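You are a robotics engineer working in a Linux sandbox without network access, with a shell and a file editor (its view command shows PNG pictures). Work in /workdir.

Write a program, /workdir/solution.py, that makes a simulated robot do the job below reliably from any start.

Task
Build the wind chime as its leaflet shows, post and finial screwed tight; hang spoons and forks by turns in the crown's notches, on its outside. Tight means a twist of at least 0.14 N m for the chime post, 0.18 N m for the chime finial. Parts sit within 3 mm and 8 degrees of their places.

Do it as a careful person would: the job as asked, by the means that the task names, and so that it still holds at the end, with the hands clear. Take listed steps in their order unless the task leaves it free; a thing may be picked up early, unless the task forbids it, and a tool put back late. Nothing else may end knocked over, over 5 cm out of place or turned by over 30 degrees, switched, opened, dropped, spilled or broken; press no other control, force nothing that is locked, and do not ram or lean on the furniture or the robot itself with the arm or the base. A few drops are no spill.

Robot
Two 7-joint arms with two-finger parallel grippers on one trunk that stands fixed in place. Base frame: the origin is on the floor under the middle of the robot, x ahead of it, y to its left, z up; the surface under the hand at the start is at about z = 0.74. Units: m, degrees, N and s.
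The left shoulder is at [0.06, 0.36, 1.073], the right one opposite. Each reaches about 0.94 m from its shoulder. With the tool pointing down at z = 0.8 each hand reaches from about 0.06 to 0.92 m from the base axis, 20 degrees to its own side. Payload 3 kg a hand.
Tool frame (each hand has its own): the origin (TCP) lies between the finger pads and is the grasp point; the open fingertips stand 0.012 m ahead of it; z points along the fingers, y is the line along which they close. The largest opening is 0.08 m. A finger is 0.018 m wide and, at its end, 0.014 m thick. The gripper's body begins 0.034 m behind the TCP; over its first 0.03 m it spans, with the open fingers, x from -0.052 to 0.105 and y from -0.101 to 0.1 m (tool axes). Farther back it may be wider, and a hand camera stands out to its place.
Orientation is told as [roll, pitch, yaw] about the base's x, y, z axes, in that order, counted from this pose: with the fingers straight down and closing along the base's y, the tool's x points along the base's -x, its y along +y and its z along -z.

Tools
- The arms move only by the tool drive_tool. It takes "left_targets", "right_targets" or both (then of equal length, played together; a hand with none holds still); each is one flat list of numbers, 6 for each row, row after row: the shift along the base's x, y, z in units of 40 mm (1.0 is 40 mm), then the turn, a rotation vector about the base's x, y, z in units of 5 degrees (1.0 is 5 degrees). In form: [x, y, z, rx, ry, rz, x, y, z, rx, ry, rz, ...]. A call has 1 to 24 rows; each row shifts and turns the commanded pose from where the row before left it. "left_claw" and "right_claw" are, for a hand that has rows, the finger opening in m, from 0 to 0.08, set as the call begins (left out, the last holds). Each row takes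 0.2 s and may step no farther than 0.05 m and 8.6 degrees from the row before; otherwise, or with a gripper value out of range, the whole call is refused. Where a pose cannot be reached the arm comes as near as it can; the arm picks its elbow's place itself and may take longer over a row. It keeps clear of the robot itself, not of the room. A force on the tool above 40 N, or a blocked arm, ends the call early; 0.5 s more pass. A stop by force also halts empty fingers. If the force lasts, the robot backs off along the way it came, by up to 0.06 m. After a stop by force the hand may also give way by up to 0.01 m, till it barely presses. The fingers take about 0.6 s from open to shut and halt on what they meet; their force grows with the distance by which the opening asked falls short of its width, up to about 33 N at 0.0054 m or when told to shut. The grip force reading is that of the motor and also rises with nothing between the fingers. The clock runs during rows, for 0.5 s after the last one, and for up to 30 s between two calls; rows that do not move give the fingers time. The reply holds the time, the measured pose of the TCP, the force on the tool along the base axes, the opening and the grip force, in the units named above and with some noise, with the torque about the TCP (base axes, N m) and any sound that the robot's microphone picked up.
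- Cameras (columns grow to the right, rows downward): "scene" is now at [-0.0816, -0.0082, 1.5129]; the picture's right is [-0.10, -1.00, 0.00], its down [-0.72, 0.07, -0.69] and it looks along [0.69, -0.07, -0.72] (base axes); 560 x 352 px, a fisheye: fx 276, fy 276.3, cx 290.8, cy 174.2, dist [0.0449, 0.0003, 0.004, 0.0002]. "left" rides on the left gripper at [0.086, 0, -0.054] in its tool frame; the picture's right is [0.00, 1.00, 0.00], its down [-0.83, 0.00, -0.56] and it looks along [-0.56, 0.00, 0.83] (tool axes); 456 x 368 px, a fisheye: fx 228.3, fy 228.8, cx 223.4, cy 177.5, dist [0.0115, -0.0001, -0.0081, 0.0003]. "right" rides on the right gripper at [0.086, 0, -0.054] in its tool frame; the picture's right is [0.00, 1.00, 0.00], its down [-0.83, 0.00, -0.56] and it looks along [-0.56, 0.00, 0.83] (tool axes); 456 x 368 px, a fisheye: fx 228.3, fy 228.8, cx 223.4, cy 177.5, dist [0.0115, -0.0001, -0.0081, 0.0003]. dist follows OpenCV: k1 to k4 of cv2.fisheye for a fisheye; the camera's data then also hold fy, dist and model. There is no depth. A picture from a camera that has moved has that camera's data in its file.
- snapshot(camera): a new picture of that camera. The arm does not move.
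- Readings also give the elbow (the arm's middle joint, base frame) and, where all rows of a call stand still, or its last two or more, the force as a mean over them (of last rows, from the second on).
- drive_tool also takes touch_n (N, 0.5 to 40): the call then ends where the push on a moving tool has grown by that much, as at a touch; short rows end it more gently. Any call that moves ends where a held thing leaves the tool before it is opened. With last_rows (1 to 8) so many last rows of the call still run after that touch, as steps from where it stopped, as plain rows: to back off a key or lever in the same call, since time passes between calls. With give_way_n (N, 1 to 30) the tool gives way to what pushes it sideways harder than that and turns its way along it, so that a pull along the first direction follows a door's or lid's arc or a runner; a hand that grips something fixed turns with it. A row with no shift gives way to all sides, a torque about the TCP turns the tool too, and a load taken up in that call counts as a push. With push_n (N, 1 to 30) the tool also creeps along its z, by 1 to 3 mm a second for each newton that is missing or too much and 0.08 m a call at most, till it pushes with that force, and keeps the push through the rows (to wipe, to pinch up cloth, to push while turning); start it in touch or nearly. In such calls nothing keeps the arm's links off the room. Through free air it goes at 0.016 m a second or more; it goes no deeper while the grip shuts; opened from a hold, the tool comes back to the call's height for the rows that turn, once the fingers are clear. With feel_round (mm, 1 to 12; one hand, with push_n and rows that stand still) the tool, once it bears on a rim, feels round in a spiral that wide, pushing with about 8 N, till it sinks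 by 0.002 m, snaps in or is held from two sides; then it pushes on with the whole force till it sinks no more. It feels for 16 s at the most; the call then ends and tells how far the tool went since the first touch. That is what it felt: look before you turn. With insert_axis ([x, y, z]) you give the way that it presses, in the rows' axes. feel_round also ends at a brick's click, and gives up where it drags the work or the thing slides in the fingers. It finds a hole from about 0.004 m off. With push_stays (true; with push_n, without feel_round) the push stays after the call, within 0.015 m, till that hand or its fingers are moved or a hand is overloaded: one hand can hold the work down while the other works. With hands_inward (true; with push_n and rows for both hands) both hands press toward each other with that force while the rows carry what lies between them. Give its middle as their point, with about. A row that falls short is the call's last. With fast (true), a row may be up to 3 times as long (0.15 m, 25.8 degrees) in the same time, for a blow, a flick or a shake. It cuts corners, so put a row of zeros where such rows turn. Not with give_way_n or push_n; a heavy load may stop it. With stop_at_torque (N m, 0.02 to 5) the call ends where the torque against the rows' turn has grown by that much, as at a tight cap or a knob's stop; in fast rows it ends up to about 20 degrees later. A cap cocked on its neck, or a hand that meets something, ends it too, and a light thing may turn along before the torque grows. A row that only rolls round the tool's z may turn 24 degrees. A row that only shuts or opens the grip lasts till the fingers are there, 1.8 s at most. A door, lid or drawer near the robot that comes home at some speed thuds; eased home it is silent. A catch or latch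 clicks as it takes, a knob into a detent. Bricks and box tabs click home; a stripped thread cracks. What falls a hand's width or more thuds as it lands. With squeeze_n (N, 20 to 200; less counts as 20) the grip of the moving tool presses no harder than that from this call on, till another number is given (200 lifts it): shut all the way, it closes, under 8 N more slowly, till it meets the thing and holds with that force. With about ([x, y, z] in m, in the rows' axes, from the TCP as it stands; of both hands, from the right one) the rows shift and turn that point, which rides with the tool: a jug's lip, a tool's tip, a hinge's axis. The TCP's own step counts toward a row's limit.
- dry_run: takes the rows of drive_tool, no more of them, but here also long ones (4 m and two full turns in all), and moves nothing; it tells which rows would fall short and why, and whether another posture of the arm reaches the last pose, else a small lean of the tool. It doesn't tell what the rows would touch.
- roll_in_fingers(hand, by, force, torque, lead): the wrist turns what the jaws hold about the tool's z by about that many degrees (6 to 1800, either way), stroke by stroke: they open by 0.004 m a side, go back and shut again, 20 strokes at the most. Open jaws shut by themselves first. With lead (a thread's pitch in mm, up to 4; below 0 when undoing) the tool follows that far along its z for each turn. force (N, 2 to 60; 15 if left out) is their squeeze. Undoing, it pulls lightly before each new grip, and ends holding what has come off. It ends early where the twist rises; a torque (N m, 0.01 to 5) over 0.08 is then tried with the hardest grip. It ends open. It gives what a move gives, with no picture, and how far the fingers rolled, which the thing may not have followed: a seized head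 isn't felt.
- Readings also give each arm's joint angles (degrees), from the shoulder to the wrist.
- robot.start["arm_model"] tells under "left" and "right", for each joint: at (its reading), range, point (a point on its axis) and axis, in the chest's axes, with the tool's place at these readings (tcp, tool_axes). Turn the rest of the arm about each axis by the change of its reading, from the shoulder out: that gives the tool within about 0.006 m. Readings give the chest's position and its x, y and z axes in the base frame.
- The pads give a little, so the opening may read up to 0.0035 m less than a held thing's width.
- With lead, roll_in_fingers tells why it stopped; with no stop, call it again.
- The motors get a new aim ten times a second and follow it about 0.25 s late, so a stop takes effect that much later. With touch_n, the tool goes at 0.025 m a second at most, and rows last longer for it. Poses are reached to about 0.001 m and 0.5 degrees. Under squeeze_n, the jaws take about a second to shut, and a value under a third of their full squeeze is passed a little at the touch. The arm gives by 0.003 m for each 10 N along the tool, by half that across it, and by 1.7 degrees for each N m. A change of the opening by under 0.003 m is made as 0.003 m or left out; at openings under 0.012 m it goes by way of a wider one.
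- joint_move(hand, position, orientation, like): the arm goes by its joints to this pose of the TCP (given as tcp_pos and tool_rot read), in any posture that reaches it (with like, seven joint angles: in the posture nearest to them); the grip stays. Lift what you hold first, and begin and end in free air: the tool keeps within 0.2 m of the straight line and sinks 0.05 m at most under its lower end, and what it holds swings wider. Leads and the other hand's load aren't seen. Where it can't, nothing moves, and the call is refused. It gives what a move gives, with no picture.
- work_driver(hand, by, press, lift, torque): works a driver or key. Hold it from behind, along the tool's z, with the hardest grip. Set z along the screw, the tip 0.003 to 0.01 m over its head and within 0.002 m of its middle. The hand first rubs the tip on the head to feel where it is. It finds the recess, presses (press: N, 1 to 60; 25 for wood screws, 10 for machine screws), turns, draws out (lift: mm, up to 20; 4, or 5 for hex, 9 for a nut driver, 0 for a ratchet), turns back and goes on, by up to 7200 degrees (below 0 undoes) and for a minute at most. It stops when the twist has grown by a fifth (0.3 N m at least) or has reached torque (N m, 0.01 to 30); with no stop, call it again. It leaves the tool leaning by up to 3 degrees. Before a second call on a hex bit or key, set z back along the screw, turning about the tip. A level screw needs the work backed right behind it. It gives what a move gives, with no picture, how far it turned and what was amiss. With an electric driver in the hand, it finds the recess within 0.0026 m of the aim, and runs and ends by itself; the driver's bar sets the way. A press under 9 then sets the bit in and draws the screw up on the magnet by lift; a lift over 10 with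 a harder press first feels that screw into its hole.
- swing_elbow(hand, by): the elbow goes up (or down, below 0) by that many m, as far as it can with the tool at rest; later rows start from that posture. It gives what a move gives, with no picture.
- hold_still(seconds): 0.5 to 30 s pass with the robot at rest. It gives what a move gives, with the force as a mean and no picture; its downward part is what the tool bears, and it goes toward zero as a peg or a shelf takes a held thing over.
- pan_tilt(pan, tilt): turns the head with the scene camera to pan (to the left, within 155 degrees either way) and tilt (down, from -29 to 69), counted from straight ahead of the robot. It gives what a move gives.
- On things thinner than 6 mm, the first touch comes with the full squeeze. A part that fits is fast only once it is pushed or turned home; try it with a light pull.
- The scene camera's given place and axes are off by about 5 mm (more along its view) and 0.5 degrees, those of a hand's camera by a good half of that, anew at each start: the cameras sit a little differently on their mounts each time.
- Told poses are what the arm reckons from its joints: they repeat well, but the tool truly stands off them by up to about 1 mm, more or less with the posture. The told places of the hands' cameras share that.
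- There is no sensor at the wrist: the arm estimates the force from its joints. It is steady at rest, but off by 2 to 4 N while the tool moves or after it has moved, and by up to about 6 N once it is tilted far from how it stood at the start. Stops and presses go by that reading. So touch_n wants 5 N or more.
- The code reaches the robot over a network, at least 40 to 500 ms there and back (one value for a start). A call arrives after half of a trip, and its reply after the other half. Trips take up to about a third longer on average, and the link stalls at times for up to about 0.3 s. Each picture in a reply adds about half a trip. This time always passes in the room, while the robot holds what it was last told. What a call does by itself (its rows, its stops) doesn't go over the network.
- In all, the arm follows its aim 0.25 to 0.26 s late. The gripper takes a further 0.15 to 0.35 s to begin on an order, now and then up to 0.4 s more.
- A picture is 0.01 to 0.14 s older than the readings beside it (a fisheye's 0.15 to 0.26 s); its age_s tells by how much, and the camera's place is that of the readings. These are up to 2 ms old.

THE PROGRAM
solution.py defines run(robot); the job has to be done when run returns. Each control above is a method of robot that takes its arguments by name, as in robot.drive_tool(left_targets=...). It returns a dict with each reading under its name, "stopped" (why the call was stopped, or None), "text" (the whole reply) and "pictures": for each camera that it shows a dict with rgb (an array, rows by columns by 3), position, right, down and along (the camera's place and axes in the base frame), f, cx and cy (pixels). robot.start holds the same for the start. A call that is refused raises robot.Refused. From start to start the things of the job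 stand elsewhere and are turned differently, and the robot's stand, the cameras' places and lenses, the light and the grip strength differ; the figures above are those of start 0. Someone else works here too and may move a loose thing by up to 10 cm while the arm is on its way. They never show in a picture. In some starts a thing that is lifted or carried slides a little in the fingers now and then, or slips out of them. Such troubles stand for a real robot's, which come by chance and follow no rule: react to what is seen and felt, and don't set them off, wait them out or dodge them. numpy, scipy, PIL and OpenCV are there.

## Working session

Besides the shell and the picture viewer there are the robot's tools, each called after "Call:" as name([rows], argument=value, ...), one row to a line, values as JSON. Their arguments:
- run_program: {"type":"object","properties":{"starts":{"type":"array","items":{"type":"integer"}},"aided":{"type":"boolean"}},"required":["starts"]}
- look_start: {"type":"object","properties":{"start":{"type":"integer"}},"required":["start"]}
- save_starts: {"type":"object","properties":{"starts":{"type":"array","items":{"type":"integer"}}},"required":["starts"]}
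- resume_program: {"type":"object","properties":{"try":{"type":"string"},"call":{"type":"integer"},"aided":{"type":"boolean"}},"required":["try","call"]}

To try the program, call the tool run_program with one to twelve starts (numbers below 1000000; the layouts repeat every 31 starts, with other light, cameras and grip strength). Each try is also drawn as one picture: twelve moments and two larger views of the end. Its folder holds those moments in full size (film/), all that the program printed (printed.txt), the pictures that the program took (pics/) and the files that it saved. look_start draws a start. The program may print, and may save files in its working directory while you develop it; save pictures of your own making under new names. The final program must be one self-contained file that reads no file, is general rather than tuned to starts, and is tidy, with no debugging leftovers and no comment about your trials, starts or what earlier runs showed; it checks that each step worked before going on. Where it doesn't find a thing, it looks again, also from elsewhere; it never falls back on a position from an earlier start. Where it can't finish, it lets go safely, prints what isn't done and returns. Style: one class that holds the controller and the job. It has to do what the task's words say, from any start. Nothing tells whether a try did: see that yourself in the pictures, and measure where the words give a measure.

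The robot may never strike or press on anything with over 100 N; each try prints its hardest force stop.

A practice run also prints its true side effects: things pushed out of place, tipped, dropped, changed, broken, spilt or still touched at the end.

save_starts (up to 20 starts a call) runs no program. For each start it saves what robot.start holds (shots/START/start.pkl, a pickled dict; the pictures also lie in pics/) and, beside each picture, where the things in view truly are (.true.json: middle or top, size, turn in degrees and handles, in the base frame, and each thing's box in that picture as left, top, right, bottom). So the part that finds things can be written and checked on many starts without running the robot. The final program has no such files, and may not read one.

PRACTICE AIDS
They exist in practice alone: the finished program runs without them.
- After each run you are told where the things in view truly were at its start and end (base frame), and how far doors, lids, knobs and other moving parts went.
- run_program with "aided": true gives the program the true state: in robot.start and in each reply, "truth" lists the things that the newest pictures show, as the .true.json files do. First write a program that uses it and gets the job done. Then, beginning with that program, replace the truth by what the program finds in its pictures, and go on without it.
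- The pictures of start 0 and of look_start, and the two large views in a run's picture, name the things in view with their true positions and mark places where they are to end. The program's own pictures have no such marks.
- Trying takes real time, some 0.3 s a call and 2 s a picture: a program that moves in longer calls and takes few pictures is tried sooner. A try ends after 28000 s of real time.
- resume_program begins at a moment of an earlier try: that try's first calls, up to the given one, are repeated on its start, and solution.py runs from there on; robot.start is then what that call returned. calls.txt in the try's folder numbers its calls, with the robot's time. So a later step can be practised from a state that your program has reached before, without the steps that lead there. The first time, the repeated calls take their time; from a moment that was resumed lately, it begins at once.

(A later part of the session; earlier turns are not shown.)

```bash
cd /workdir; ls; wc -l src/*.py; cat dev/build.sh; cat src/e_robot.py
```

```text
dev
pics
runs
shots
solution.py
src
src_027
src_030
src_031
src_036
start0
tmp
   53 src/a_head.py
  339 src/b_see.py
   99 src/c_shapes.py
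  180 src/d_room.py
  426 src/e_robot.py
  702 src/f_job.py
 1799 total
#!/bin/bash
cd /workdir
if [ "$1" = final ]; then cat src/*.py | grep -v '# DEV$' > solution.py
else cat src/*.py dev/debug.py $2 > solution.py; fi
python -c "import ast;ast.parse(open('/workdir/solution.py').read())" && wc -l solution.py


# ---------------------------------------------------------------- the controller

SIDE = {"left": 1, "right": -1}
SURVEY = {"left": [(0.50, 0.33, 1.02, 0, 0), (0.50, 0.10, 1.0, 0, 0), (0.62, 0.2, 1.04, 0, -25)],
          "right": [(0.48, -0.4, 1.0, 0, 0), (0.64, -0.36, 1.04, 0, -25), (0.48, -0.2, 1.0, 0, 0)]}
WORK_AREA = (0.48, -0.6), (0.97, 0.55)
HOMES = {"board": ((0.55, -0.1), (0.95, 0.5)), "rack": ((0.55, -0.6), (0.95, -0.1))}
# What each hand has to find, what it first takes its bearings from, and its turned views as (yaw, y).
LOOKOUT = {"left": (["board", "crown", "foot", "tube", "disc", "bead 1", "bead 2", "post", "dome", "finial"],
                    ["board", "crown", "foot", "tube"], [(-60, 0.34), (60, 0.05)]),
           "right": (["rack"], ["foot", "rack"], [(60, -0.37), (-60, -0.12)])}


class WindChime:
    def __init__(self, robot):
        self.robot = robot
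        self.reading = robot.start
        self.shoulder, self.mount, self.cloth, self.views = {}, {}, {}, {}
        for hand in SIDE:
            picture, (tcp, tool) = robot.start["pictures"][hand], self.pose(hand)
            axes = np.array([picture[key] for key in ("right", "down", "along")]) @ tool
            self.mount[hand] = [(picture["position"] - tcp) @ tool, Rotation.from_matrix(axes).as_matrix()]
            self.shoulder[hand] = np.add(robot.start["chest position"], robot.start["arm_model"][hand]["point"][1])
        self.things = {}  # by name, in the base frame
        self.held = {}  # by hand, in the tool frame
        self.built = []  # the names of what sits on the foot
        self.racked = set(SLOTS)  # the names of what hangs in the rack
        self.lost = []  # the hands and names of what has slipped and is yet to be found
        self.vacated = []  # places and radii where the first pictures show things that may be moved
        self.notches = {}  # for each spoon and fork, the yaw at which the right hand hooks it on
        self.doubtful = {"finial"}  # the names of parts that may rest in any way
        self.studied = []  # the hands whose cameras are closely calibrated
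        self.wall = min(self.pose("right")[0][1] - 0.11, -0.53)  # how far to the right the room is known to be free

    # ------------------------------------------------------------ moving

    def pose(self, hand):
        tool = Rotation.from_euler("xyz", self.reading[hand + "_tool_rot"], degrees=True).as_matrix()
        return np.array(self.reading[hand + "_tcp_pos"]), tool @ FINGERS_DOWN

    def outward(self, hand, place):
        return bearing(place - self.shoulder[hand])

    def attitude(self, hand):
        """The hand's yaw, counted on as far as its wrist is wound, and its lean."""
        tcp, tool = self.pose(hand)
        forearm, bend, wrist = self.reading[hand + "_joint angles"][4:]
        wound = self.outward(hand, tcp) + SIDE[hand] * (wrist + forearm * np.cos(np.radians(bend)))
        yaw = wound + wrap(bearing(tool[:, 1]) - 90 - wound)
        return np.array([yaw, np.degrees(np.arctan2(tool[:, 2] @ heading(yaw), -tool[2, 2]))])

    def width(self, hand):
        return self.reading[hand + "_width"]

    def drive(self, hand, rows, width=None, **options):
        """Plays rows of shifts (m) and turns (degrees); tells whether they ran to their end without a touch."""
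        goal = self.pose(hand)[0] + np.sum(rows, axis=0)[:3]
        rows = np.array(rows) / [0.04, 0.04, 0.04, 5, 5, 5]
        if width is not None and hand not in self.held:
            options[hand + "_claw"] = width
        for first in range(0, len(rows), 24):
            options[hand + "_targets"] = rows[first:first + 24].ravel().tolist()
            self.reading = self.robot.drive_tool(**options)
            if hand in self.held and not self.holds(hand, self.held[hand]["kind"]):
                self.lost.append((hand, self.let_go(hand)))
                raise RuntimeError(f"the {self.lost[-1][1]} slipped out of the fingers")
            if "asked" in (self.reading["stopped"] or ""):
                return False
            if self.reading["stopped"]:
                raise RuntimeError(f"the {hand} hand met something")
        if np.linalg.norm(self.pose(hand)[0] - goal) > 0.012:
            raise RuntimeError(f"the {hand} arm fell short")
        return True

    def shift(self, hand, by, pace=0.01, **options):
        count = int(np.linalg.norm(by) / pace) + 1
        return self.drive(hand, [[*np.divide(by, count), 0, 0, 0]] * count + [[0] * 6], **options)

    def move(self, hand, place, attitude=None, point=np.zeros(3), pace=0.04, spin=7.0, **options):
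        """Takes a point of the tool straight to a place while the hand turns to a yaw and lean."""
        (tcp, tool), first = self.pose(hand), self.attitude(hand)
        last = first if attitude is None else np.array(attitude, float)
        slant, start = rotation_vector(tool @ stance(*first).T), tcp + tool @ point
        degrees = np.linalg.norm(last - first) + np.linalg.norm(slant)
        if hand in self.held:
            pace, spin = min(pace, 0.012), min(spin, 4)
        count = int(max(np.linalg.norm(place - start) / pace, degrees / spin)) + 1
        rows = []
        for share in np.linspace(0, 1, count + 1)[1:]:
            next_tool = turn(slant, 1 - share) @ stance(*(first + share * (last - first)))
            next_tcp = start + share * (place - start) - next_tool @ point
            rows.append([*(next_tcp - tcp), *rotation_vector(next_tool @ tool.T)])
            tcp, tool = next_tcp, next_tool
        return self.drive(hand, rows + [[0] * 6], **options)

    def settle(self, hand, place, attitude=None, point=np.zeros(3), **options):
        """Like move, and then takes out what the arm fell short."""
        if not self.move(hand, place, attitude, point, **options):
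            return False
        for _ in range(3):
            tcp, tool = self.pose(hand)
            miss = place - tcp - tool @ point
            if np.hypot(np.linalg.norm(miss[:2]), miss[2] / 2) < 0.4 * MM:
                break
            self.shift(hand, 0.7 * miss)
        return np.linalg.norm(miss) < 3 * MM

    def fingers(self, hand, width):
        self.drive(hand, [[0] * 6] * 5, width)

    def twist(self, hand):
        """Waits a moment; gives the torque on the tool about the vertical."""
        self.reading = self.robot.hold_still(seconds=1.0)
        return self.reading[hand + "_ft_torque"][2]

    # ------------------------------------------------------------ keeping clear

    def reaches(self, hand, place, tool, stretch=0.0):
        return np.linalg.norm(forearm(self.shoulder[hand], place, tool)[0] - self.shoulder[hand]) < 0.703 + stretch

    def bends_back(self, hand, place, tool):
        """Tells whether the wrist is straight or bent back; turning there would wind the forearm to its stop."""
        along = forearm(self.shoulder[hand], place, tool)[1]
        side = heading(self.outward(hand, place) + 90)
        return abs(tool[:, 2] @ side) < 0.26 and np.cross(along, tool[:, 2]) @ side < 0.2

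    def floor(self, points, margin=0.001):
        """The height of the board or the table under points."""
        on_board = inside(self.things["board"], points) > -margin if "board" in self.things else 0
        return TABLE + 0.008 * on_board

    def obstacles(self, ignore=()):
        clouds = [surface(thing) - 0.003 * UP * (name == "board")
                  for name, thing in self.things.items() if name not in ignore]
        return np.vstack(clouds + [np.zeros((1, 3))])

    def boxes(self, hand, width):
        boxes = hand_boxes(width)
        if hand in self.held:
            points = surface(self.held[hand])
            slices = [points[points[:, 0] // 0.025 == k] for k in np.unique(points[:, 0] // 0.025)]
            boxes = np.vstack([boxes, [np.stack([part.min(0), part.max(0)], 1) for part in slices]])
        return boxes

    def off_wall(self, hand, boxes, tcp, tool):
        balls = forearm_balls(self.shoulder[hand], tcp, tool)
        return min(corners(boxes, tcp, tool)[:, 1].min(), balls[:, 1].min() - 0.05) - self.wall

    def room(self, hand, boxes, tcp, tool, points):
        """How far the hand and the forearm stay from the wall and the points."""
        ends, balls = corners(boxes, tcp, tool), forearm_balls(self.shoulder[hand], tcp, tool)
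        if (ends[:, 2] < self.floor(ends, 0.004) + 0.0005).any():
            return 0.0
        return min(gap(boxes, tcp, tool, points), self.off_wall(hand, boxes, tcp, tool) + 0.011,
                   spatial.distance.cdist(balls, points[points[:, 2] > 0.8]).min(initial=1) - 0.062)

    def best_grip(self, hand, places, boxes, options, ignore=()):
        """Of the (yaw, lean) options, the one with most room at the places and above them.

        Gives it with a small shift of the grasp point that keeps the fingers off the floor and off edges.
        """
        points, best = self.obstacles(ignore), (-1, None)
        for (yaw, lean), back in itertools.product(options, (0, 0.003, -0.003)):
            tool, wound = stance(yaw, lean), yaw - self.outward(hand, places[0])
            ends = corners(boxes, places[0] - back * heading(yaw), tool)
            rise = max((self.floor(ends, 0.004) + 0.0015 - ends[:, 2]).max(), 0)
            offset = rise * UP - back * heading(yaw)
            cost = 1e-5 * abs(wound) + 1e-4 * abs(lean) + abs(back) + rise
            if rise > places[0][2] - ends[::len(boxes), 2].min() - 0.0025 or not -115 < -SIDE[hand] * wound < 205 or 0.014 - cost < best[0]:
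                continue
            if all(self.reaches(hand, place + h * UP, tool) for place in places for h in (0, 0.08)):
                room = min(self.room(hand, boxes, place + offset + h * UP, tool, points)
                           for place in places for h in (0, 0.02, 0.05, 0.09, 0.14))
                if room > 0.003 and min(room, 0.014) - cost > best[0]:
                    best = min(room, 0.014) - cost, ((yaw, lean), offset)
        return best[1]

    def all_round(self, hand, place, leans):
        return [(self.outward(hand, place) + SIDE[hand] * a, lean) for a in range(-190, 101, 10) for lean in leans]

    def ceiling(self, hand, way):
        """How high the hand gets over a waypoint (place and attitude); 0 if it is out of reach."""
        return next((z for z in np.arange(1.35, 0.75, -0.01)
                     if self.reaches(hand, at_height(way, z), stance(*way[3:]))), 0)

    def route(self, hand, place, attitude, width):
        """Waypoints that lead from above the hand to above a pose, over or round all things."""
        tcp = self.pose(hand)[0]
        first, last = np.r_[tcp, self.attitude(hand)], np.r_[place, attitude]
        boxes, points = self.boxes(hand, max(self.width(hand), width or 0)), self.obstacles()
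        detours = [[first + share * (last - first) + np.r_[far * heading(bearing(place - tcp) + aside), 0, 0]]
                   for far in (0.08, 0.18) for aside in range(0, 360, 45) for share in (0.5, 0.9, 0.1)]
        detours.sort(key=lambda via: apart(via[0], first) + apart(via[0], last))
        for margin, via in itertools.product((0.015, 0.004), [[]] + detours):
            ways = np.array([first, *via, last])
            lowest, highest = ways[:, 2].copy(), np.array([self.ceiling(hand, way) for way in ways])
            if not highest[1:-1].all():
                continue
            for level in np.arange(lowest.max(), max(highest.max(), lowest.max()) + 0.01, 0.015):
                ways[:, 2] = np.maximum(np.minimum(level, highest), lowest)
                path = ((way[:3], stance(*way[3:])) for a, b in zip(ways, ways[1:])
                        for way in np.linspace(a, b, int(np.abs((b - a) / (0.02, 0.02, 0.02, 8, 8)).max()) + 2))
                if all(self.reaches(hand, *pose, 0.012) and not self.bends_back(hand, *pose)
                       and self.room(hand, boxes, *pose, points) > margin for pose in path):
                    return list(ways)
        raise RuntimeError(f"the {hand} hand finds no free way")

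    def travel(self, hand, place, attitude, width=None):
        """Goes to a pose over and round all things."""
        for way in self.route(hand, place, attitude, width) + [np.r_[place, attitude]]:
            if np.any(np.abs(way - np.r_[self.pose(hand)[0], self.attitude(hand)]) > [0.002, 0.002, 0.002, 1, 1]):
                self.move(hand, way[:3], way[3:], width=width)

    def hover(self, hand, place, attitude, width=None):
        """Goes as near to a pose as it is free and within reach."""
        boxes, points, tool = self.boxes(hand, width or self.width(hand)), self.obstacles(), stance(*attitude)
        place = np.array(place, float)
        for _ in range(100):
            if self.off_wall(hand, boxes, place, tool) < 0.005:
                place[1] += 0.005
            elif not self.reaches(hand, place, tool):
                place -= 0.01 * heading(self.outward(hand, place))
            elif self.room(hand, boxes, place, tool, points) < 0.015:
                place += 0.01 * UP
            else:
                break
        self.travel(hand, place, attitude, width)

    def askew(self, hand):
        """How far the upper arm or the forearm is twisted; that grows as the hand goes round."""
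        angles = np.abs(self.reading[hand + "_joint angles"])
        return max(angles[2], angles[4] - 30)

    def park(self, hand):
        """Takes an empty hand out of the way; it goes the last bit by its joints, to get the elbow over the arm."""
        side = SIDE[hand]
        places = [[0.42, max(0.45 * side, self.wall + 0.13), 1.05]]
        if hand in self.held or np.linalg.norm(self.pose(hand)[0] - places[0]) < 0.02:
            return
        try:
            self.travel(hand, np.array([0.5, 0.34 * side, 1.07]), (0, 0))
        except RuntimeError:
            if self.pose(hand)[0][2] < 1.06:
                raise
        if self.askew(hand) > 50:
            places.insert(0, [0.5, 0.3 * side, 1.15])
            self.move(hand, np.array(places[0]))
        for place in places:
            wound = -side * self.outward(hand, place)
            self.reading = self.robot.joint_move(hand=hand, position=place, orientation=[0, 0, 0],
                                                 like=[wound, -30, 0, 150, 0, 60, wound])

    # ------------------------------------------------------------ seeing

    def look(self, hand):
        picture = self.robot.snapshot(camera=hand)["pictures"][hand]
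        return make_view(picture, *self.pose(hand), self.width(hand), self.mount[hand], self.cloth.get(hand))

    def overview(self, hand):
        self.park(hand)
        views = []
        for x, y, z, yaw, lean in SURVEY[hand]:
            self.hover(hand, (x, y, z), (yaw, lean))
            views.append(self.look(hand))
        self.cloth.setdefault(hand, np.median([view["cloth"] for view in views], axis=0))
        return views

    def note(self, name, thing):
        """Keeps a thing's place, and with it that of whatever stands on it."""
        if name == "foot":
            for other in self.built:
                self.things[other]["place"] = self.things[other]["place"] + thing["place"] - self.things[name]["place"]
        if name == "rack":
            for other in self.racked:
                self.things[other] = in_rack(thing, other)
        self.things[name] = thing

    def guesses(self, views, kind, low, high, fallen):
        """How and where between two corners a thing may rest, and how well the colours speak for that."""
        shape = SHAPES[kind]
        if shape["colour"] == "wood":
            for place, yaw, score in oblong_candidates(views, shape, low, high, 5):
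                yield new_thing(kind, place, yaw), score
            return
        for place, score in round_candidates(views, shape, low, high, 5):
            for guess in upright_guesses(kind, at_height(place, self.floor(place))):
                yield guess, score
        if fallen and "half" in shape:
            for place, yaw, score in oblong_candidates(views, shape, np.maximum(low, (0, -0.3)), high, 3):
                for toward in (yaw, yaw + 180):
                    yield tipped(new_thing(kind, place), toward, 92 if kind == "post" else 90, self.floor(place)), score

    def identify(self, views, name, low, high, fallen=False, least=0.55):
        """Looks for a thing between two corners, where no other is known; tells whether it is there."""
        kind, best = name.split()[0], (least, None)
        others = [thing for other, thing in self.things.items()
                  if other != name and "rings" in thing["shape"] and "rings" in SHAPES[kind]
                  and (not fallen or other == "foot" or thing["shape"]["colour"] == SHAPES[kind]["colour"])]
        for guess, score in self.guesses(views, kind, low, high, fallen):
            if any(apart(surface(guess).mean(0), thing["place"]) < radius_of(thing) + 0.008 for thing in others):
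                continue
            if kind == "finial":
                thing = finial_pose(views, guess, guess["place"][2], True)
            else:
                thing = relocate(views, guess, 5, 1.5, *looseness(guess), count=7 if "wires" in guess["shape"] else 19)
            if kind in ("post", "tube"):
                axis = np.linspace(point_of(thing, 0.01), point_of(thing, 2 * thing["shape"]["half"][0] - 0.01), 20)
                total, seen = colour_plan(views, thing["shape"]["colour"], axis[None])
                score = total.sum() / (seen.sum() + 5) - 0.3 * (not stands(thing))
            merit = thing["support"] + 0.5 * score
            print("   cand", name, guess["place"].round(3), round(float(score), 2), round(thing["support"], 2), thing["axes"][:, 2].round(2))  # DEV
            if merit > best[0]:
                best = merit, thing
        if best[1]:
            self.note(name, best[1])
        return best[1] is not None

    def search(self, hand, name):
        """Finds a thing anew: first round where it was, then all over the table."""
        if name in self.racked:
            name = "rack"
        if name in SLOTS:
            raise RuntimeError(f"the {name} is lost")
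        if name.split()[0] in TILTS:
            self.doubtful.add(name)
        if name in self.things:
            middle, views = self.things[name]["place"], []
            yaw = self.outward(hand, middle)
            for aside in (-0.06, 0.06):
                self.hover(hand, at_height(middle, 1.0) - 0.06 * heading(yaw) + aside * heading(yaw + 90), (yaw, 0))
                views.append(self.look(hand))
            least = {"finial": 0.4, "post": 0.6, "rack": 0.6, "board": 0.6}.get(name, 0.8)
            if self.identify(views, name, middle[:2] - 0.14, middle[:2] + 0.14, True, least):
                return
        for eye in sorted(SIDE, key=lambda other: other != hand):
            if eye != hand:
                self.park(hand)
            found = self.identify(self.overview(eye), name, *WORK_AREA, True)
            if eye != hand:
                self.park(eye)
            if found:
                return
        raise RuntimeError(f"the {name} is not to be found")

    def study(self, name):
        """Sees from three sides, close by, how a part rests, if that is in doubt."""
        for _ in range(3):
            if name not in self.doubtful:
                return
            thing, views = self.things[name], []
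            middle = point_of(thing, KNURL) if name == "finial" else middle_of(thing)
            for wound in (-130, -40, 50):
                yaw = self.outward("left", middle) + wound
                rise = 0.045 if thing["kind"] in ("finial", "bead") else 0.07
                self.hover("left", middle + rise * UP + 0.02 * heading(yaw), (yaw, 0), 0.08)
                views.append(self.look("left"))
            floors = np.unique(self.floor(middle + np.array([0.006 * heading(a) for a in range(0, 360, 45)])))
            thing = max((resting_pose(views, thing, floor) for floor in floors), key=lambda other: other["support"])
            print("  study", name, thing["place"], round(bearing(thing["axes"][:, 2])), round(np.degrees(np.arccos(thing["axes"][2, 2]))), round(thing["support"], 2))  # DEV
            if thing["support"] > (0.5 if name == "finial" else 0.4):
                self.things[name] = thing
                self.doubtful.remove(name)
            else:
                self.search("left", name)

    def follow(self, views, thing):
        """Fits a loose thing anew as the hand comes nearer; its support tells whether it is still there."""
        if "views" in thing:
            there = overlap([colour_window(views[-1], "brass", point_of(thing, KNURL))], thing) ** 2
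            return dict(finial_pose(thing["views"] + views, thing, thing["floor"], False), support=there)
        if len(views) == 1:
            return relocate(views, thing, 3, 0.7, *looseness(thing))
        return relocate(views, thing, 2, 0.7, *looseness(thing), count=7, lifts=(0, -2.5, 2.5))

    def grounded(self, thing):
        """A thing as it was seen, but no lower than the table or the board lets it be."""
        points = surface(thing)
        return dict(thing, place=thing["place"] + max(np.min(self.floor(points)) - points[:, 2].min(), 0) * UP)

    def calibrate(self, hand, views, names):
        """Finds how the hand's camera truly sits, from things seen with the hand turned variously."""
        names, mount = [name for name in names if name in self.things], list(self.mount[hand])
        things = [dict(self.things[name]) for name in names]
        for name, thing in zip(names, things):
            thing["place"] = at_height(thing["place"], TABLE if name == "rack" else self.floor(thing["place"]))
            thing["slack"] = slack_of(6, 0.3, 0, looseness(thing)[1])
        fit(views, things, (6, 5, 4, 3, 3, 2, 2, 1.5), mount)
        print("mount", hand, (mount[0] * 1000).round(2), [round(t["support"], 2) for t in things], things[0]["place"])  # DEV
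        if max((thing["support"] for thing in things), default=0) < 0.5:
            return False
        self.mount[hand] = mount
        for name, thing in zip(names, things):
            self.note(name, thing)
        return True

    def find_wall(self, views):
        """Takes the wall to stand where the cloth ends on the right."""
        grid = ground_grid((0.58, -0.9), (0.95, -0.3), 0.005) + TABLE * UP
        cloth, seen = colour_plan(views, "cloth", grid)
        self.wall = min(grid[0, np.cumsum(0.5 - cloth.sum(0) / (seen.sum(0) + 1)).argmax() + 1, 1], -0.53)
        print("wall", self.wall)  # DEV

    def survey(self):
        """Finds all things of the job."""
        for hand in SIDE:
            self.move(hand, at_height(self.pose(hand)[0], 1.08), width=0.08)
        self.park("right")
        for hand, (names, marks, extra) in LOOKOUT.items():
            views = self.views[hand] = self.overview(hand)
            for name in marks:
                if name not in self.things:
                    self.identify(views, name, *HOMES.get(name, WORK_AREA))
            for yaw, y in extra:
                self.hover(hand, (0.66, y, 1.04), (yaw, 0))
                views.append(self.look(hand))
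            self.calibrate(hand, views, marks[hand == "left":])
            for name in names:
                if name not in self.things or name == "board":
                    if not self.identify(views, name, *HOMES.get(name, WORK_AREA)):
                        self.search(hand, name)
            if hand == "right":
                self.find_wall(views)
            self.park(hand)
        self.vacated = [(self.things["foot"]["place"], 0.078), (self.things["finial"]["place"], 0.04)]
```

```bash
cd /workdir; cat src/f_job.py | head -420
```

```text
    # ------------------------------------------------------------ taking hold and letting go

    def in_hand(self, hand):
        return carried(self.held[hand], *self.pose(hand))

    def note_held(self, hand, thing):
        """Keeps how a thing lies in the hand; the fingers have centred it."""
        tcp, tool = self.pose(hand)
        held = dict(thing, place=(thing["place"] - tcp) @ tool, axes=tool.T @ thing["axes"])
        held["axes"] = turn(np.cross(held["axes"][:, 2], (0, 1, 0)), -np.degrees(held["axes"][1, 2])) @ held["axes"]
        held["place"] = (grasp_point(thing) - tcp) @ tool * (1, 0, 1) - grasp_point(held) + held["place"]
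        self.held[hand] = held

    def holds(self, hand, kind):
        return abs(self.width(hand) + 0.001 - GRIPS[kind][1] * MM) < 0.0035

    def let_go(self, hand):
        """Counts the held thing among the others again; gives its name."""
        thing = self.in_hand(hand)
        if thing.pop("views", None):
            self.doubtful.add("finial")
        del self.held[hand]
        self.things[thing["name"]] = thing
        return thing["name"]

    def release(self, hand):
        name = self.let_go(hand)
        self.fingers(hand, self.width(hand) + 0.014)
        return name

    def close_in(self, hand, name, plan):
        """Brings the open fingers round a thing, watching it; tells whether they got there."""
        self.study(name)
        if self.askew(hand) > 35:
            self.park(hand)
        thing, views = self.things[name], []
        grip = plan(thing)
        if grip is None:
            return False
        self.hover(hand, grasp_point(thing) + 0.075 * UP, grip[0], 0.08)
        for rise in (0.03, 0, None):
            views.append(self.look(hand))
            thing = self.follow(views, thing)
            print("  close", name, thing["place"].round(4), thing["axes"][:, 2].round(3), round(thing["support"], 2))  # DEV
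            if thing["support"] < 0.35:
                break
            self.note(name, self.grounded(thing))
            place = grasp_point(self.things[name]) + grip[1]
            if rise is None:
                return self.settle(hand, place, pace=0.002)
            options = dict(pace=0.005, touch_n=7) if rise == 0 else {}
            if not self.move(hand, place + rise * UP, grip[0], width=opening_for(thing), **options):
                break
        self.shift(hand, 0.04 * UP)
        return False

    def grasp(self, hand, name, plan):
        """Shuts the fingers on a thing; `plan` gives the grip for the thing as it was last seen."""
        for _ in range(3):
            if self.close_in(hand, name, plan):
                self.fingers(hand, 0)
                if self.holds(hand, self.things[name]["kind"]):
                    self.note_held(hand, dict(self.things.pop(name), name=name, lean=self.attitude(hand)[1]))
                    return
                self.fingers(hand, opening_for(self.things[name]))
                self.shift(hand, 0.04 * UP)
            self.search(hand, name)
        raise RuntimeError(f"the {name} could not be grasped")

    def check_held(self, hand, least=0.0):
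        """Sees how the held thing has slid or pivoted in the fingers; a change under `least` does not count."""
        before, (tcp, tool) = self.in_hand(hand), self.pose(hand)
        thing = held_pose(self.look(hand), before)
        print("  held", ((thing["place"] - before["place"]) * 1000).round(1), rotation_vector(thing["axes"] @ before["axes"].T).round(1), round(thing["support"], 2))  # DEV
        if thing["support"] > 0.35 and np.linalg.norm(thing["place"] - before["place"]) >= least:
            self.held[hand] = dict(thing, place=(thing["place"] - tcp) @ tool, axes=tool.T @ thing["axes"])

    def free_ground(self):
        """A grid on the table, and how far from each place the bare cloth reaches."""
        grid = ground_grid((0.42, -0.4), (0.96, 0.6), GRID) + TABLE * UP
        cloth, seen = colour_plan(self.views["left"] + self.views["right"], "cloth", grid)
        free = ndimage.binary_fill_holes(ndimage.median_filter(cloth > 0.3 * seen, 3))
        for place, radius in self.vacated:
            free |= np.linalg.norm(grid - place, axis=-1) < radius
        free &= (inside(self.things["board"], grid) < 0) & (inside(self.things["rack"], grid) < 0)
        return grid, ndimage.distance_transform_edt(np.pad(free, 1))[1:-1, 1:-1] * GRID

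    def put_down(self, chime):
        """Sets the part in the left hand on a free patch away from the chime, fit to be taken up again."""
        held, lean = self.held["left"], self.upright(0)[1]
        if abs(lean) > 30:
            lean = max(lean - np.sign(lean) * (94 if held["kind"] == "finial" else 90), -46)
        (grid, cloth), others = self.free_ground(), spatial.cKDTree(self.obstacles(["board"])[:, :2])
        spots = grid[::3, ::3].reshape(-1, 3)
        free = np.min([np.maximum(cloth[::3, ::3].ravel(), inside(self.things["board"], spots)),
                       others.query(spots[:, :2])[0], np.linalg.norm(spots - chime, axis=1) / 2 - 0.06,
                       0.8 - np.linalg.norm((spots - self.shoulder["left"])[:, :2], axis=1)], axis=0)
        lowest = (surface(held) @ stance(0, lean).T)[:, 2].min()
        loose = [name for name in ("post", *STACK) if name not in self.built]
        for spot in spots[np.argsort(-free)[:120:3]]:
            place, options = at_height(spot, self.floor(spot) - lowest + 0.002), []
            for attitude in self.all_round("left", place, [lean])[::2]:
                laid = carried(held, place, stance(*attitude))
                if others.query(surface(laid)[:, :2])[0].min() > 0.005 and (stands(laid) or self.part_grip(laid, loose)):
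                    options.append(attitude)
            grip = self.best_grip("left", [place], hand_boxes(opening_for(held)), options)
            if grip:
                self.hover("left", place + 0.03 * UP, grip[0])
                self.move("left", place + 0.004 * UP, grip[0], pace=0.004, touch_n=8)
                self.shift("left", -0.008 * UP, pace=0.001, touch_n=5)
                self.release("left")
                self.shift("left", 0.04 * UP)
                return
        raise RuntimeError(f"there is no room to set down the {held['name']}")

    def part_grip(self, thing, ignore, leans=(0,)):
        """A grip of the left hand in which a standing, tipped or lying part can be held upright."""
        options = self.all_round("left", thing["place"], leans)
        if thing["kind"] == "crown":
            options = [(yaw + wrap(bearing(thing["axes"][:, 0]) + 22.5 - yaw, 45), lean) for yaw, lean in options]
        if not stands(thing):
            toward, tilt = bearing(thing["axes"][:, 2]), np.degrees(np.arccos(thing["axes"][2, 2]))
            options = [(toward + 180 * k, max(lean - tilt * (-1) ** k, -46))
                       for k in range(-2, 3) for lean in (leans if tilt < 45 else [44]) if -56 < lean - tilt * (-1) ** k < 40]
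        return self.best_grip("left", [grasp_point(thing)], hand_boxes(opening_for(thing)), options, ignore)

    def aside_grip(self, thing, ignore):
        """A grip of the left hand in which a part can be set down again, standing or lying level."""
        options = self.all_round("left", thing["place"], (0, 10, 20))
        if not stands(thing):
            droop = -np.degrees(np.arcsin(thing["axes"][2, 2]))
            options = [(bearing(thing["axes"][:, 2]) + 180 * k, lean) for k in range(-2, 3)
                       for lean in range(-36, 25, 6) if -40 < lean + droop * (-1) ** k < 18]
        return self.best_grip("left", [grasp_point(thing)], hand_boxes(opening_for(thing)), options, ignore)

    def make_room(self, name, plan, chime):
        """Lays aside another part if that is in the way of a grip; tells whether the grip can be had."""
        self.study(name)
        thing = self.things[name]
        if plan(thing, [name]):
            return True
        for other in reversed(STACK):
            if other not in self.built and plan(thing, [name, other]):
                self.lay_aside(other, chime)
                return True
        return False

    def lay_aside(self, name, chime):
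        self.grasp("left", name, lambda thing: self.aside_grip(thing, [name]))
        self.shift("left", 0.03 * UP)
        self.put_down(chime)

    # ------------------------------------------------------------ the foot

    def spot_margins(self):
        """Places on the table, and by what margin the foot could be pulled to each and built on there."""
        (grid, free), rack = self.free_ground(), self.things["rack"]
        free = free - 0.07
        way = np.linspace(self.things["foot"]["place"], grid, 12)[2:]
        way = ndimage.map_coordinates(free, np.moveaxis((way - grid[0, 0])[..., :2] / GRID, -1, 0), order=1).min(0)
        left, right = (np.linalg.norm((grid - self.shoulder[hand])[..., :2], axis=-1) for hand in SIDE)
        beside_rack = np.linalg.norm(grid - rack["place"] - rack["axes"] @ (-0.04, 0.195, 0), axis=-1)
        margins = [2 * free, 6 * way, 0.775 - left, 0.69 - right, (beside_rack - 0.08) / 2, (-inside(rack, grid) - 0.09) / 2]
        return grid.reshape(-1, 3), np.min(margins, axis=0).ravel()

    def slide_foot(self, spot):
        """Pulls the foot by its stud toward a spot, if it can be with a finger behind the stud."""
        def plan(foot):
            start = grasp_point(foot)
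            way = (at_height(spot, start[2]) - start) * (1 if across else min(1, 0.05 / apart(spot, start)))
            options = self.all_round(hand, start, (0, 10, 20, 26))
            options = [o for o in options if not across or abs(wrap(o[0] - bearing(way) - 90, 180)) < 16]
            return self.best_grip(hand, np.linspace(start, start + way, 4), hand_boxes(opening_for(foot)), options, ["foot"])

        for across, hand in itertools.product((True, False), ("right", "left")):
            if plan(self.things["foot"]):
                if not self.study_foot(hand):
                    return
                self.grasp(hand, "foot", plan)
                way = at_height(spot - self.in_hand(hand)["place"], 0)
                self.shift(hand, 0.002 * UP)
                self.shift(hand, way * (1 if across else min(1, 0.05 / np.linalg.norm(way))), pace=0.008)
                self.release(hand)
                self.shift(hand, 0.07 * UP, pace=0.03)
                self.things["foot"] = new_thing("foot", at_height(self.things["foot"]["place"], TABLE))
                if not self.chime_in_place(self.look(hand)):
                    self.search(hand, "foot")
                self.park(hand)
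                return
        raise RuntimeError("the foot's stud is out of reach")

    def chime_in_place(self, view):
        """Tells whether the foot is within a centimetre of where it was, and follows it if it has shifted."""
        before = self.things["foot"]
        foot = dict(before, behind=[self.things[name] for name in self.built if name in STACK])
        foot = relocate([view], foot, 3, 0.1, count=37)
        print("  chime", ((foot["place"] - before["place"]) * 1000).round(1), round(foot["support"], 2))  # DEV
        if foot["support"] > 0.35 and apart(foot["place"], before["place"]) > 0.0025:
            self.note("foot", dict(before, place=at_height(foot["place"], before["place"][2])))
        return foot["support"] > 0.35

    def study_foot(self, hand):
        """Calibrates a hand's camera closely on the foot, unless that is done; looks for a foot that has gone."""
        if hand in self.studied:
            return True
        foot, views = self.things["foot"]["place"], []
        for wound, lean, back in ((-70, 0, 0), (0, 0, 0), (70, 0, 0), (0, 30, 0.05)):
            yaw = self.outward(hand, foot) + wound
            self.hover(hand, foot + 0.085 * UP - back * heading(yaw), (yaw, lean), 0.08)
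            views.append(self.look(hand))
        if self.calibrate(hand, views, ["foot"]):
            self.studied.append(hand)
        else:
            self.search(hand, "foot")
            self.park(hand)
        return hand in self.studied

    def clear_way(self, spot):
        """Lays aside what is in the foot's way to a spot, and the finial if it would lie under the chime."""
        way = np.linspace(self.things["foot"]["place"], spot, 12)[:, :2]
        for name in STACK:
            points = surface(self.things[name])[:, None, :2]
            crowded = name == "finial" and apart(self.things[name]["place"], spot) < 0.18
            if crowded or np.linalg.norm(points - way, axis=-1).min() < 0.074:
                if self.make_room(name, self.aside_grip, spot):
                    self.lay_aside(name, spot)
                self.park("left")

    def place_foot(self):
        """Brings the foot to where both hands can work all round it."""
        for _ in range(10):
            foot = self.things["foot"]["place"]
            spots, merit = self.spot_margins()
            spot = spots[merit.argmax()]
            print("spot", spot, merit.max().round(3), apart(spot, self.shoulder["right"]))  # DEV
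            if merit[np.linalg.norm(spots - foot, axis=1).argmin()] < min(merit.max() - 0.012, 0.01):
                self.clear_way(spot)
                self.slide_foot(spot)
                continue
            for hand in ("right", "left"):
                self.study_foot(hand)
                self.park(hand)
            if len(self.studied) == 2 and apart(foot, self.things["foot"]["place"]) < 0.01:
                return self.clear_way(self.things["foot"]["place"])
        raise RuntimeError("the foot does not stay where it can be built on")

    # ------------------------------------------------------------ threading

    def take_part(self, name, height):
        """Lifts a part with the left hand so that it can be held upright at a height over the foot."""
        foot = self.things["foot"]["place"]
        over = foot + (height + 0.025 + GRIPS[name.split()[0]][0] * MM) * UP
        yaw = self.outward("left", over)
        leans = [lean for lean in (0, 8, 16, 24, 28) if self.reaches("left", over, stance(yaw, lean))]

        def plan(thing, ignore=(name,)):
            return self.part_grip(thing, ignore, leans)

        if "left" not in self.held:
            for _ in range(3):
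                if self.make_room(name, plan, foot):
                    break
                self.make_room(name, self.aside_grip, foot)
                self.lay_aside(name, foot)
            self.grasp("left", name, plan)
            part, (tcp, tool) = self.in_hand("left"), self.pose("left")
            if name in ("post", "tube") and stands(part):
                self.things.setdefault("peg of the " + name, new_thing("peg", part["place"]))
            elif name == "post":
                heel = part["place"] - 0.012 * UP
                self.move("left", heel, self.upright(self.attitude("left")[0]), (heel - tcp) @ tool)
            self.shift("left", 0.03 * UP)
        yaw -= 45 * (self.upright(yaw)[1] > 35)
        self.carry_near("left", self.upright(yaw))
        self.check_held("left")
        return yaw

    def carry_near(self, hand, attitude):
        """Carries the held thing toward the chime as low as it can, so that it would not fall far."""
        tcp, foot = self.pose(hand)[0], self.things["foot"]["place"]
        self.hover(hand, tcp + max(apart(tcp, foot) - 0.19, 0) * heading(bearing(foot - tcp)), attitude)

    def upright(self, yaw):
        """The attitude at which the part in the left hand stands upright."""
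        axis = self.held["left"]["axes"][:, 2]
        return yaw, np.degrees(np.arctan2(-axis[0], -axis[2]))

    def sight_tip(self, yaw, height, length):
        """Looks at the stud or the post's tip from two sides, past the next part in the hand."""
        attitude, held = self.upright(yaw), self.held["left"]
        tool = stance(*attitude)

        def hidden(tcp):
            shaft = np.linspace(point_of(foot, height), point_of(foot, height - length / 2), 8)
            return hidden_by(carried(held, tcp, tool), shaft, tcp + tool @ self.mount["left"][0]).sum()

        for _ in range(3):
            foot, views = self.things["foot"], []
            shape = dict(profile=lathe((3.7, (height - length) / MM), (3.7, height / MM))) if length else foot["shape"]
            for side in (1, -1):
                offsets = MM * np.multiply([(0, 55, 25), (-40, 55, 25), (30, 55, 25), (-20, 105, 0)], (1, side, 1))
                places = point_of(foot, height) - tool @ held["place"] + offsets @ turn(UP, yaw).T
                self.hover("left", min(places, key=hidden), attitude)
                views.append(dict(self.look("left"), behind=[self.in_hand("left")] * bool(length)))
            tip = refit(views, relocate(views, dict(foot, shape=shape), 2.5, 0.7, count=37), 1, 0.7, reaches=(1.5, 1.5))
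            print("  tip", tip["place"].round(4), round(tip["support"], 2))  # DEV
            if tip["support"] > 0.35:
                self.note("foot", dict(foot, place=at_height(tip["place"], foot["place"][2])))
                self.check_held("left", 0.0015)
                return point_of(self.things["foot"], height)
            self.search("left", "foot")
        raise RuntimeError("the chime is not to be seen")

    def peck(self, tip, attitude, level, offsets):
        """Lowers the held part's bore past an edge at a level under the tip, trying places round about."""
        base, axes = self.held["left"]["place"], turn(UP, attitude[0])
        for way in offsets:
            aim = tip + axes @ way + (0.0045 - level) * UP
            self.settle("left", aim, None if level or way.any() else attitude, base, pace=0.006)
            self.shift("left", -0.011 * UP, pace=0.001, touch_n=5)
            reached = self.in_hand("left")["place"]
            print("  peck", level, (way[:2] * 1000).round(1), ((reached - tip) @ axes * 1000).round(1), self.reading["left_wrist_force"], bool(self.reading["stopped"]))  # DEV
            if tip[2] - reached[2] > level + 0.0043:
                return at_height(reached, tip[2])
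            self.shift("left", (aim[2] - reached[2]) * UP)
        self.shift("left", 0.03 * UP)
        raise RuntimeError(f"the {self.held['left']['name']} does not go on")

    def thread(self, name, height, length):
        """Puts a part's bore over the stud or the post's tip; gives the tip and the hand's attitude."""
        yaw = self.take_part(name, height)
        tip = self.sight_tip(yaw, height, length)
        attitude = self.upright(yaw)
        self.move("left", tip + 0.02 * UP, attitude, self.held["left"]["place"])
        return self.peck(tip, attitude, 0, 0.0009 * np.array(LATTICE)), attitude

    def set_on_thread(self, name, height, length):
        """Stands the post or the finial on the first turn of its thread."""
        tip = self.thread(name, height, length)[0]
        self.shift("left", (tip[2] - 0.012 - self.in_hand("left")["place"][2]) * UP, pace=0.001, touch_n=5)
        print("  sunk", (tip - self.in_hand("left")["place"]) * 1000)  # DEV
        if tip[2] - self.in_hand("left")["place"][2] > 0.0108:
            self.shift("left", 0.03 * UP)
            raise RuntimeError(f"the {name} misses its thread")
        self.release("left")
        self.shift("left", -0.05 * self.pose("left")[1][:, 2])
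        self.build_in(name)

    def build_in(self, name):
        """Counts a part as sitting on its seat."""
        yaw = bearing(self.things[name]["axes"][:, 0])
        self.things[name] = new_thing(name.split()[0], point_of(self.things["foot"], SEATS[name] * MM), yaw)
        if name not in self.built:
            self.built.append(name)

    def find_on_post(self, hand, name):
        """Looks for a part at its seat and where it may catch above; tells whether it is on the chime."""
        foot, kind = self.things["foot"], name.split()[0]
        yaw = self.outward(hand, foot["place"])
        self.hover(hand, point_of(foot, POST_TOP + 0.03) - 0.05 * heading(yaw), (yaw, 0), 0.08)
        view = self.look(hand)
        if not self.chime_in_place(view):
            self.search(hand, "foot")
            raise RuntimeError("the chime has been moved")
        foot, seat = self.things["foot"], SEATS[name] * MM
        fits = [refit([view], guess, 1, 3, 0.5 * (kind == "post"), looseness(guess)[1], (5, 4, 3, 2, 2))
                for height in (seat, POST_TOP - LEDGE, POST_TOP)[:1 if kind == "post" else 3]
                for guess in upright_guesses(kind, point_of(foot, height))]
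        merits = [part["support"] + 0.5 * min(tint(view, part), 0.4) for part in fits]
        part, there = fits[np.argmax(merits)], max(merits) > 0.57
        print("  seat", name, ((part["place"] - point_of(foot, seat)) * 1000).round(1), round(part["support"], 2), np.round(merits, 2)[:6])  # DEV
        if name in self.built:
            self.built.remove(name)
        if there:
            self.things[name] = part
            if part["place"][2] < point_of(foot, seat + 0.012)[2]:
                self.build_in(name)
        return there

    def stack_part(self, name):
        """Slides a part down the post to its seat."""
        if name in self.built:
            return
        seat = STACK[name] * MM
        tip, attitude = self.thread(name, POST_TOP, min(POST_TOP - seat, 0.06))
        self.peck(tip, attitude, LEDGE, [0.0007 * way + 0.0004 * k * heading(30) for k in (0, 1, -1) for way in LATTICE[:19]])
        drop = self.in_hand("left")["place"][2] - (tip[2] - POST_TOP + seat) - 0.002
        way = min(drop, self.pose("left")[0][2] - tip[2] + 0.028)
        self.shift("left", -way * UP, pace=0.004, touch_n=10)
        if drop - way > 0.06:
            self.lower_aslant(name, seat + TABLE + 0.025, attitude[0] - 75)
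        else:
            self.lost.append(("left", self.release("left")))
            self.shift("left", (tip[2] + 0.03 - self.pose("left")[0][2]) * UP)
        self.find_lost()
        if name not in self.built:
            raise RuntimeError(f"the {name} is not on its seat")

    def lower_aslant(self, name, lowest, yaw):
        """Tips the hand aside of the post, round the part in its fingers, and takes that down."""
        hand, attitude = "left", (yaw, 58)
        part = self.in_hand(hand)
        tcp, tool = self.pose(hand)
        pivot = point_of(part, min(part["shape"]["profile"][:, 1].max() - 0.0025, (tcp - part["place"])[2]))
        self.lost.append((hand, self.let_go(hand)))
        self.move(hand, pivot, attitude, (pivot - tcp) @ tool, spin=3, squeeze_n=20)
        (tcp, tool), boxes = self.pose(hand), hand_boxes(0.04)
        points, way = self.obstacles(["post", name]), 0
        while way < part["place"][2] - lowest and self.room(hand, boxes, tcp - way * UP, tool, points) > 0.008:
            way += 0.005
        self.shift(hand, -way * UP, pace=0.005, touch_n=12)
        self.fingers(hand, 0.04)
        self.shift(hand, 0.03 * UP - 0.07 * heading(yaw), pace=0.02, squeeze_n=200)

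    # ------------------------------------------------------------ screwing

    def straddle(self, height):
        """Brings the open fingers down round what stands on the chime's axis at a height."""
        foot = self.things["foot"]
```

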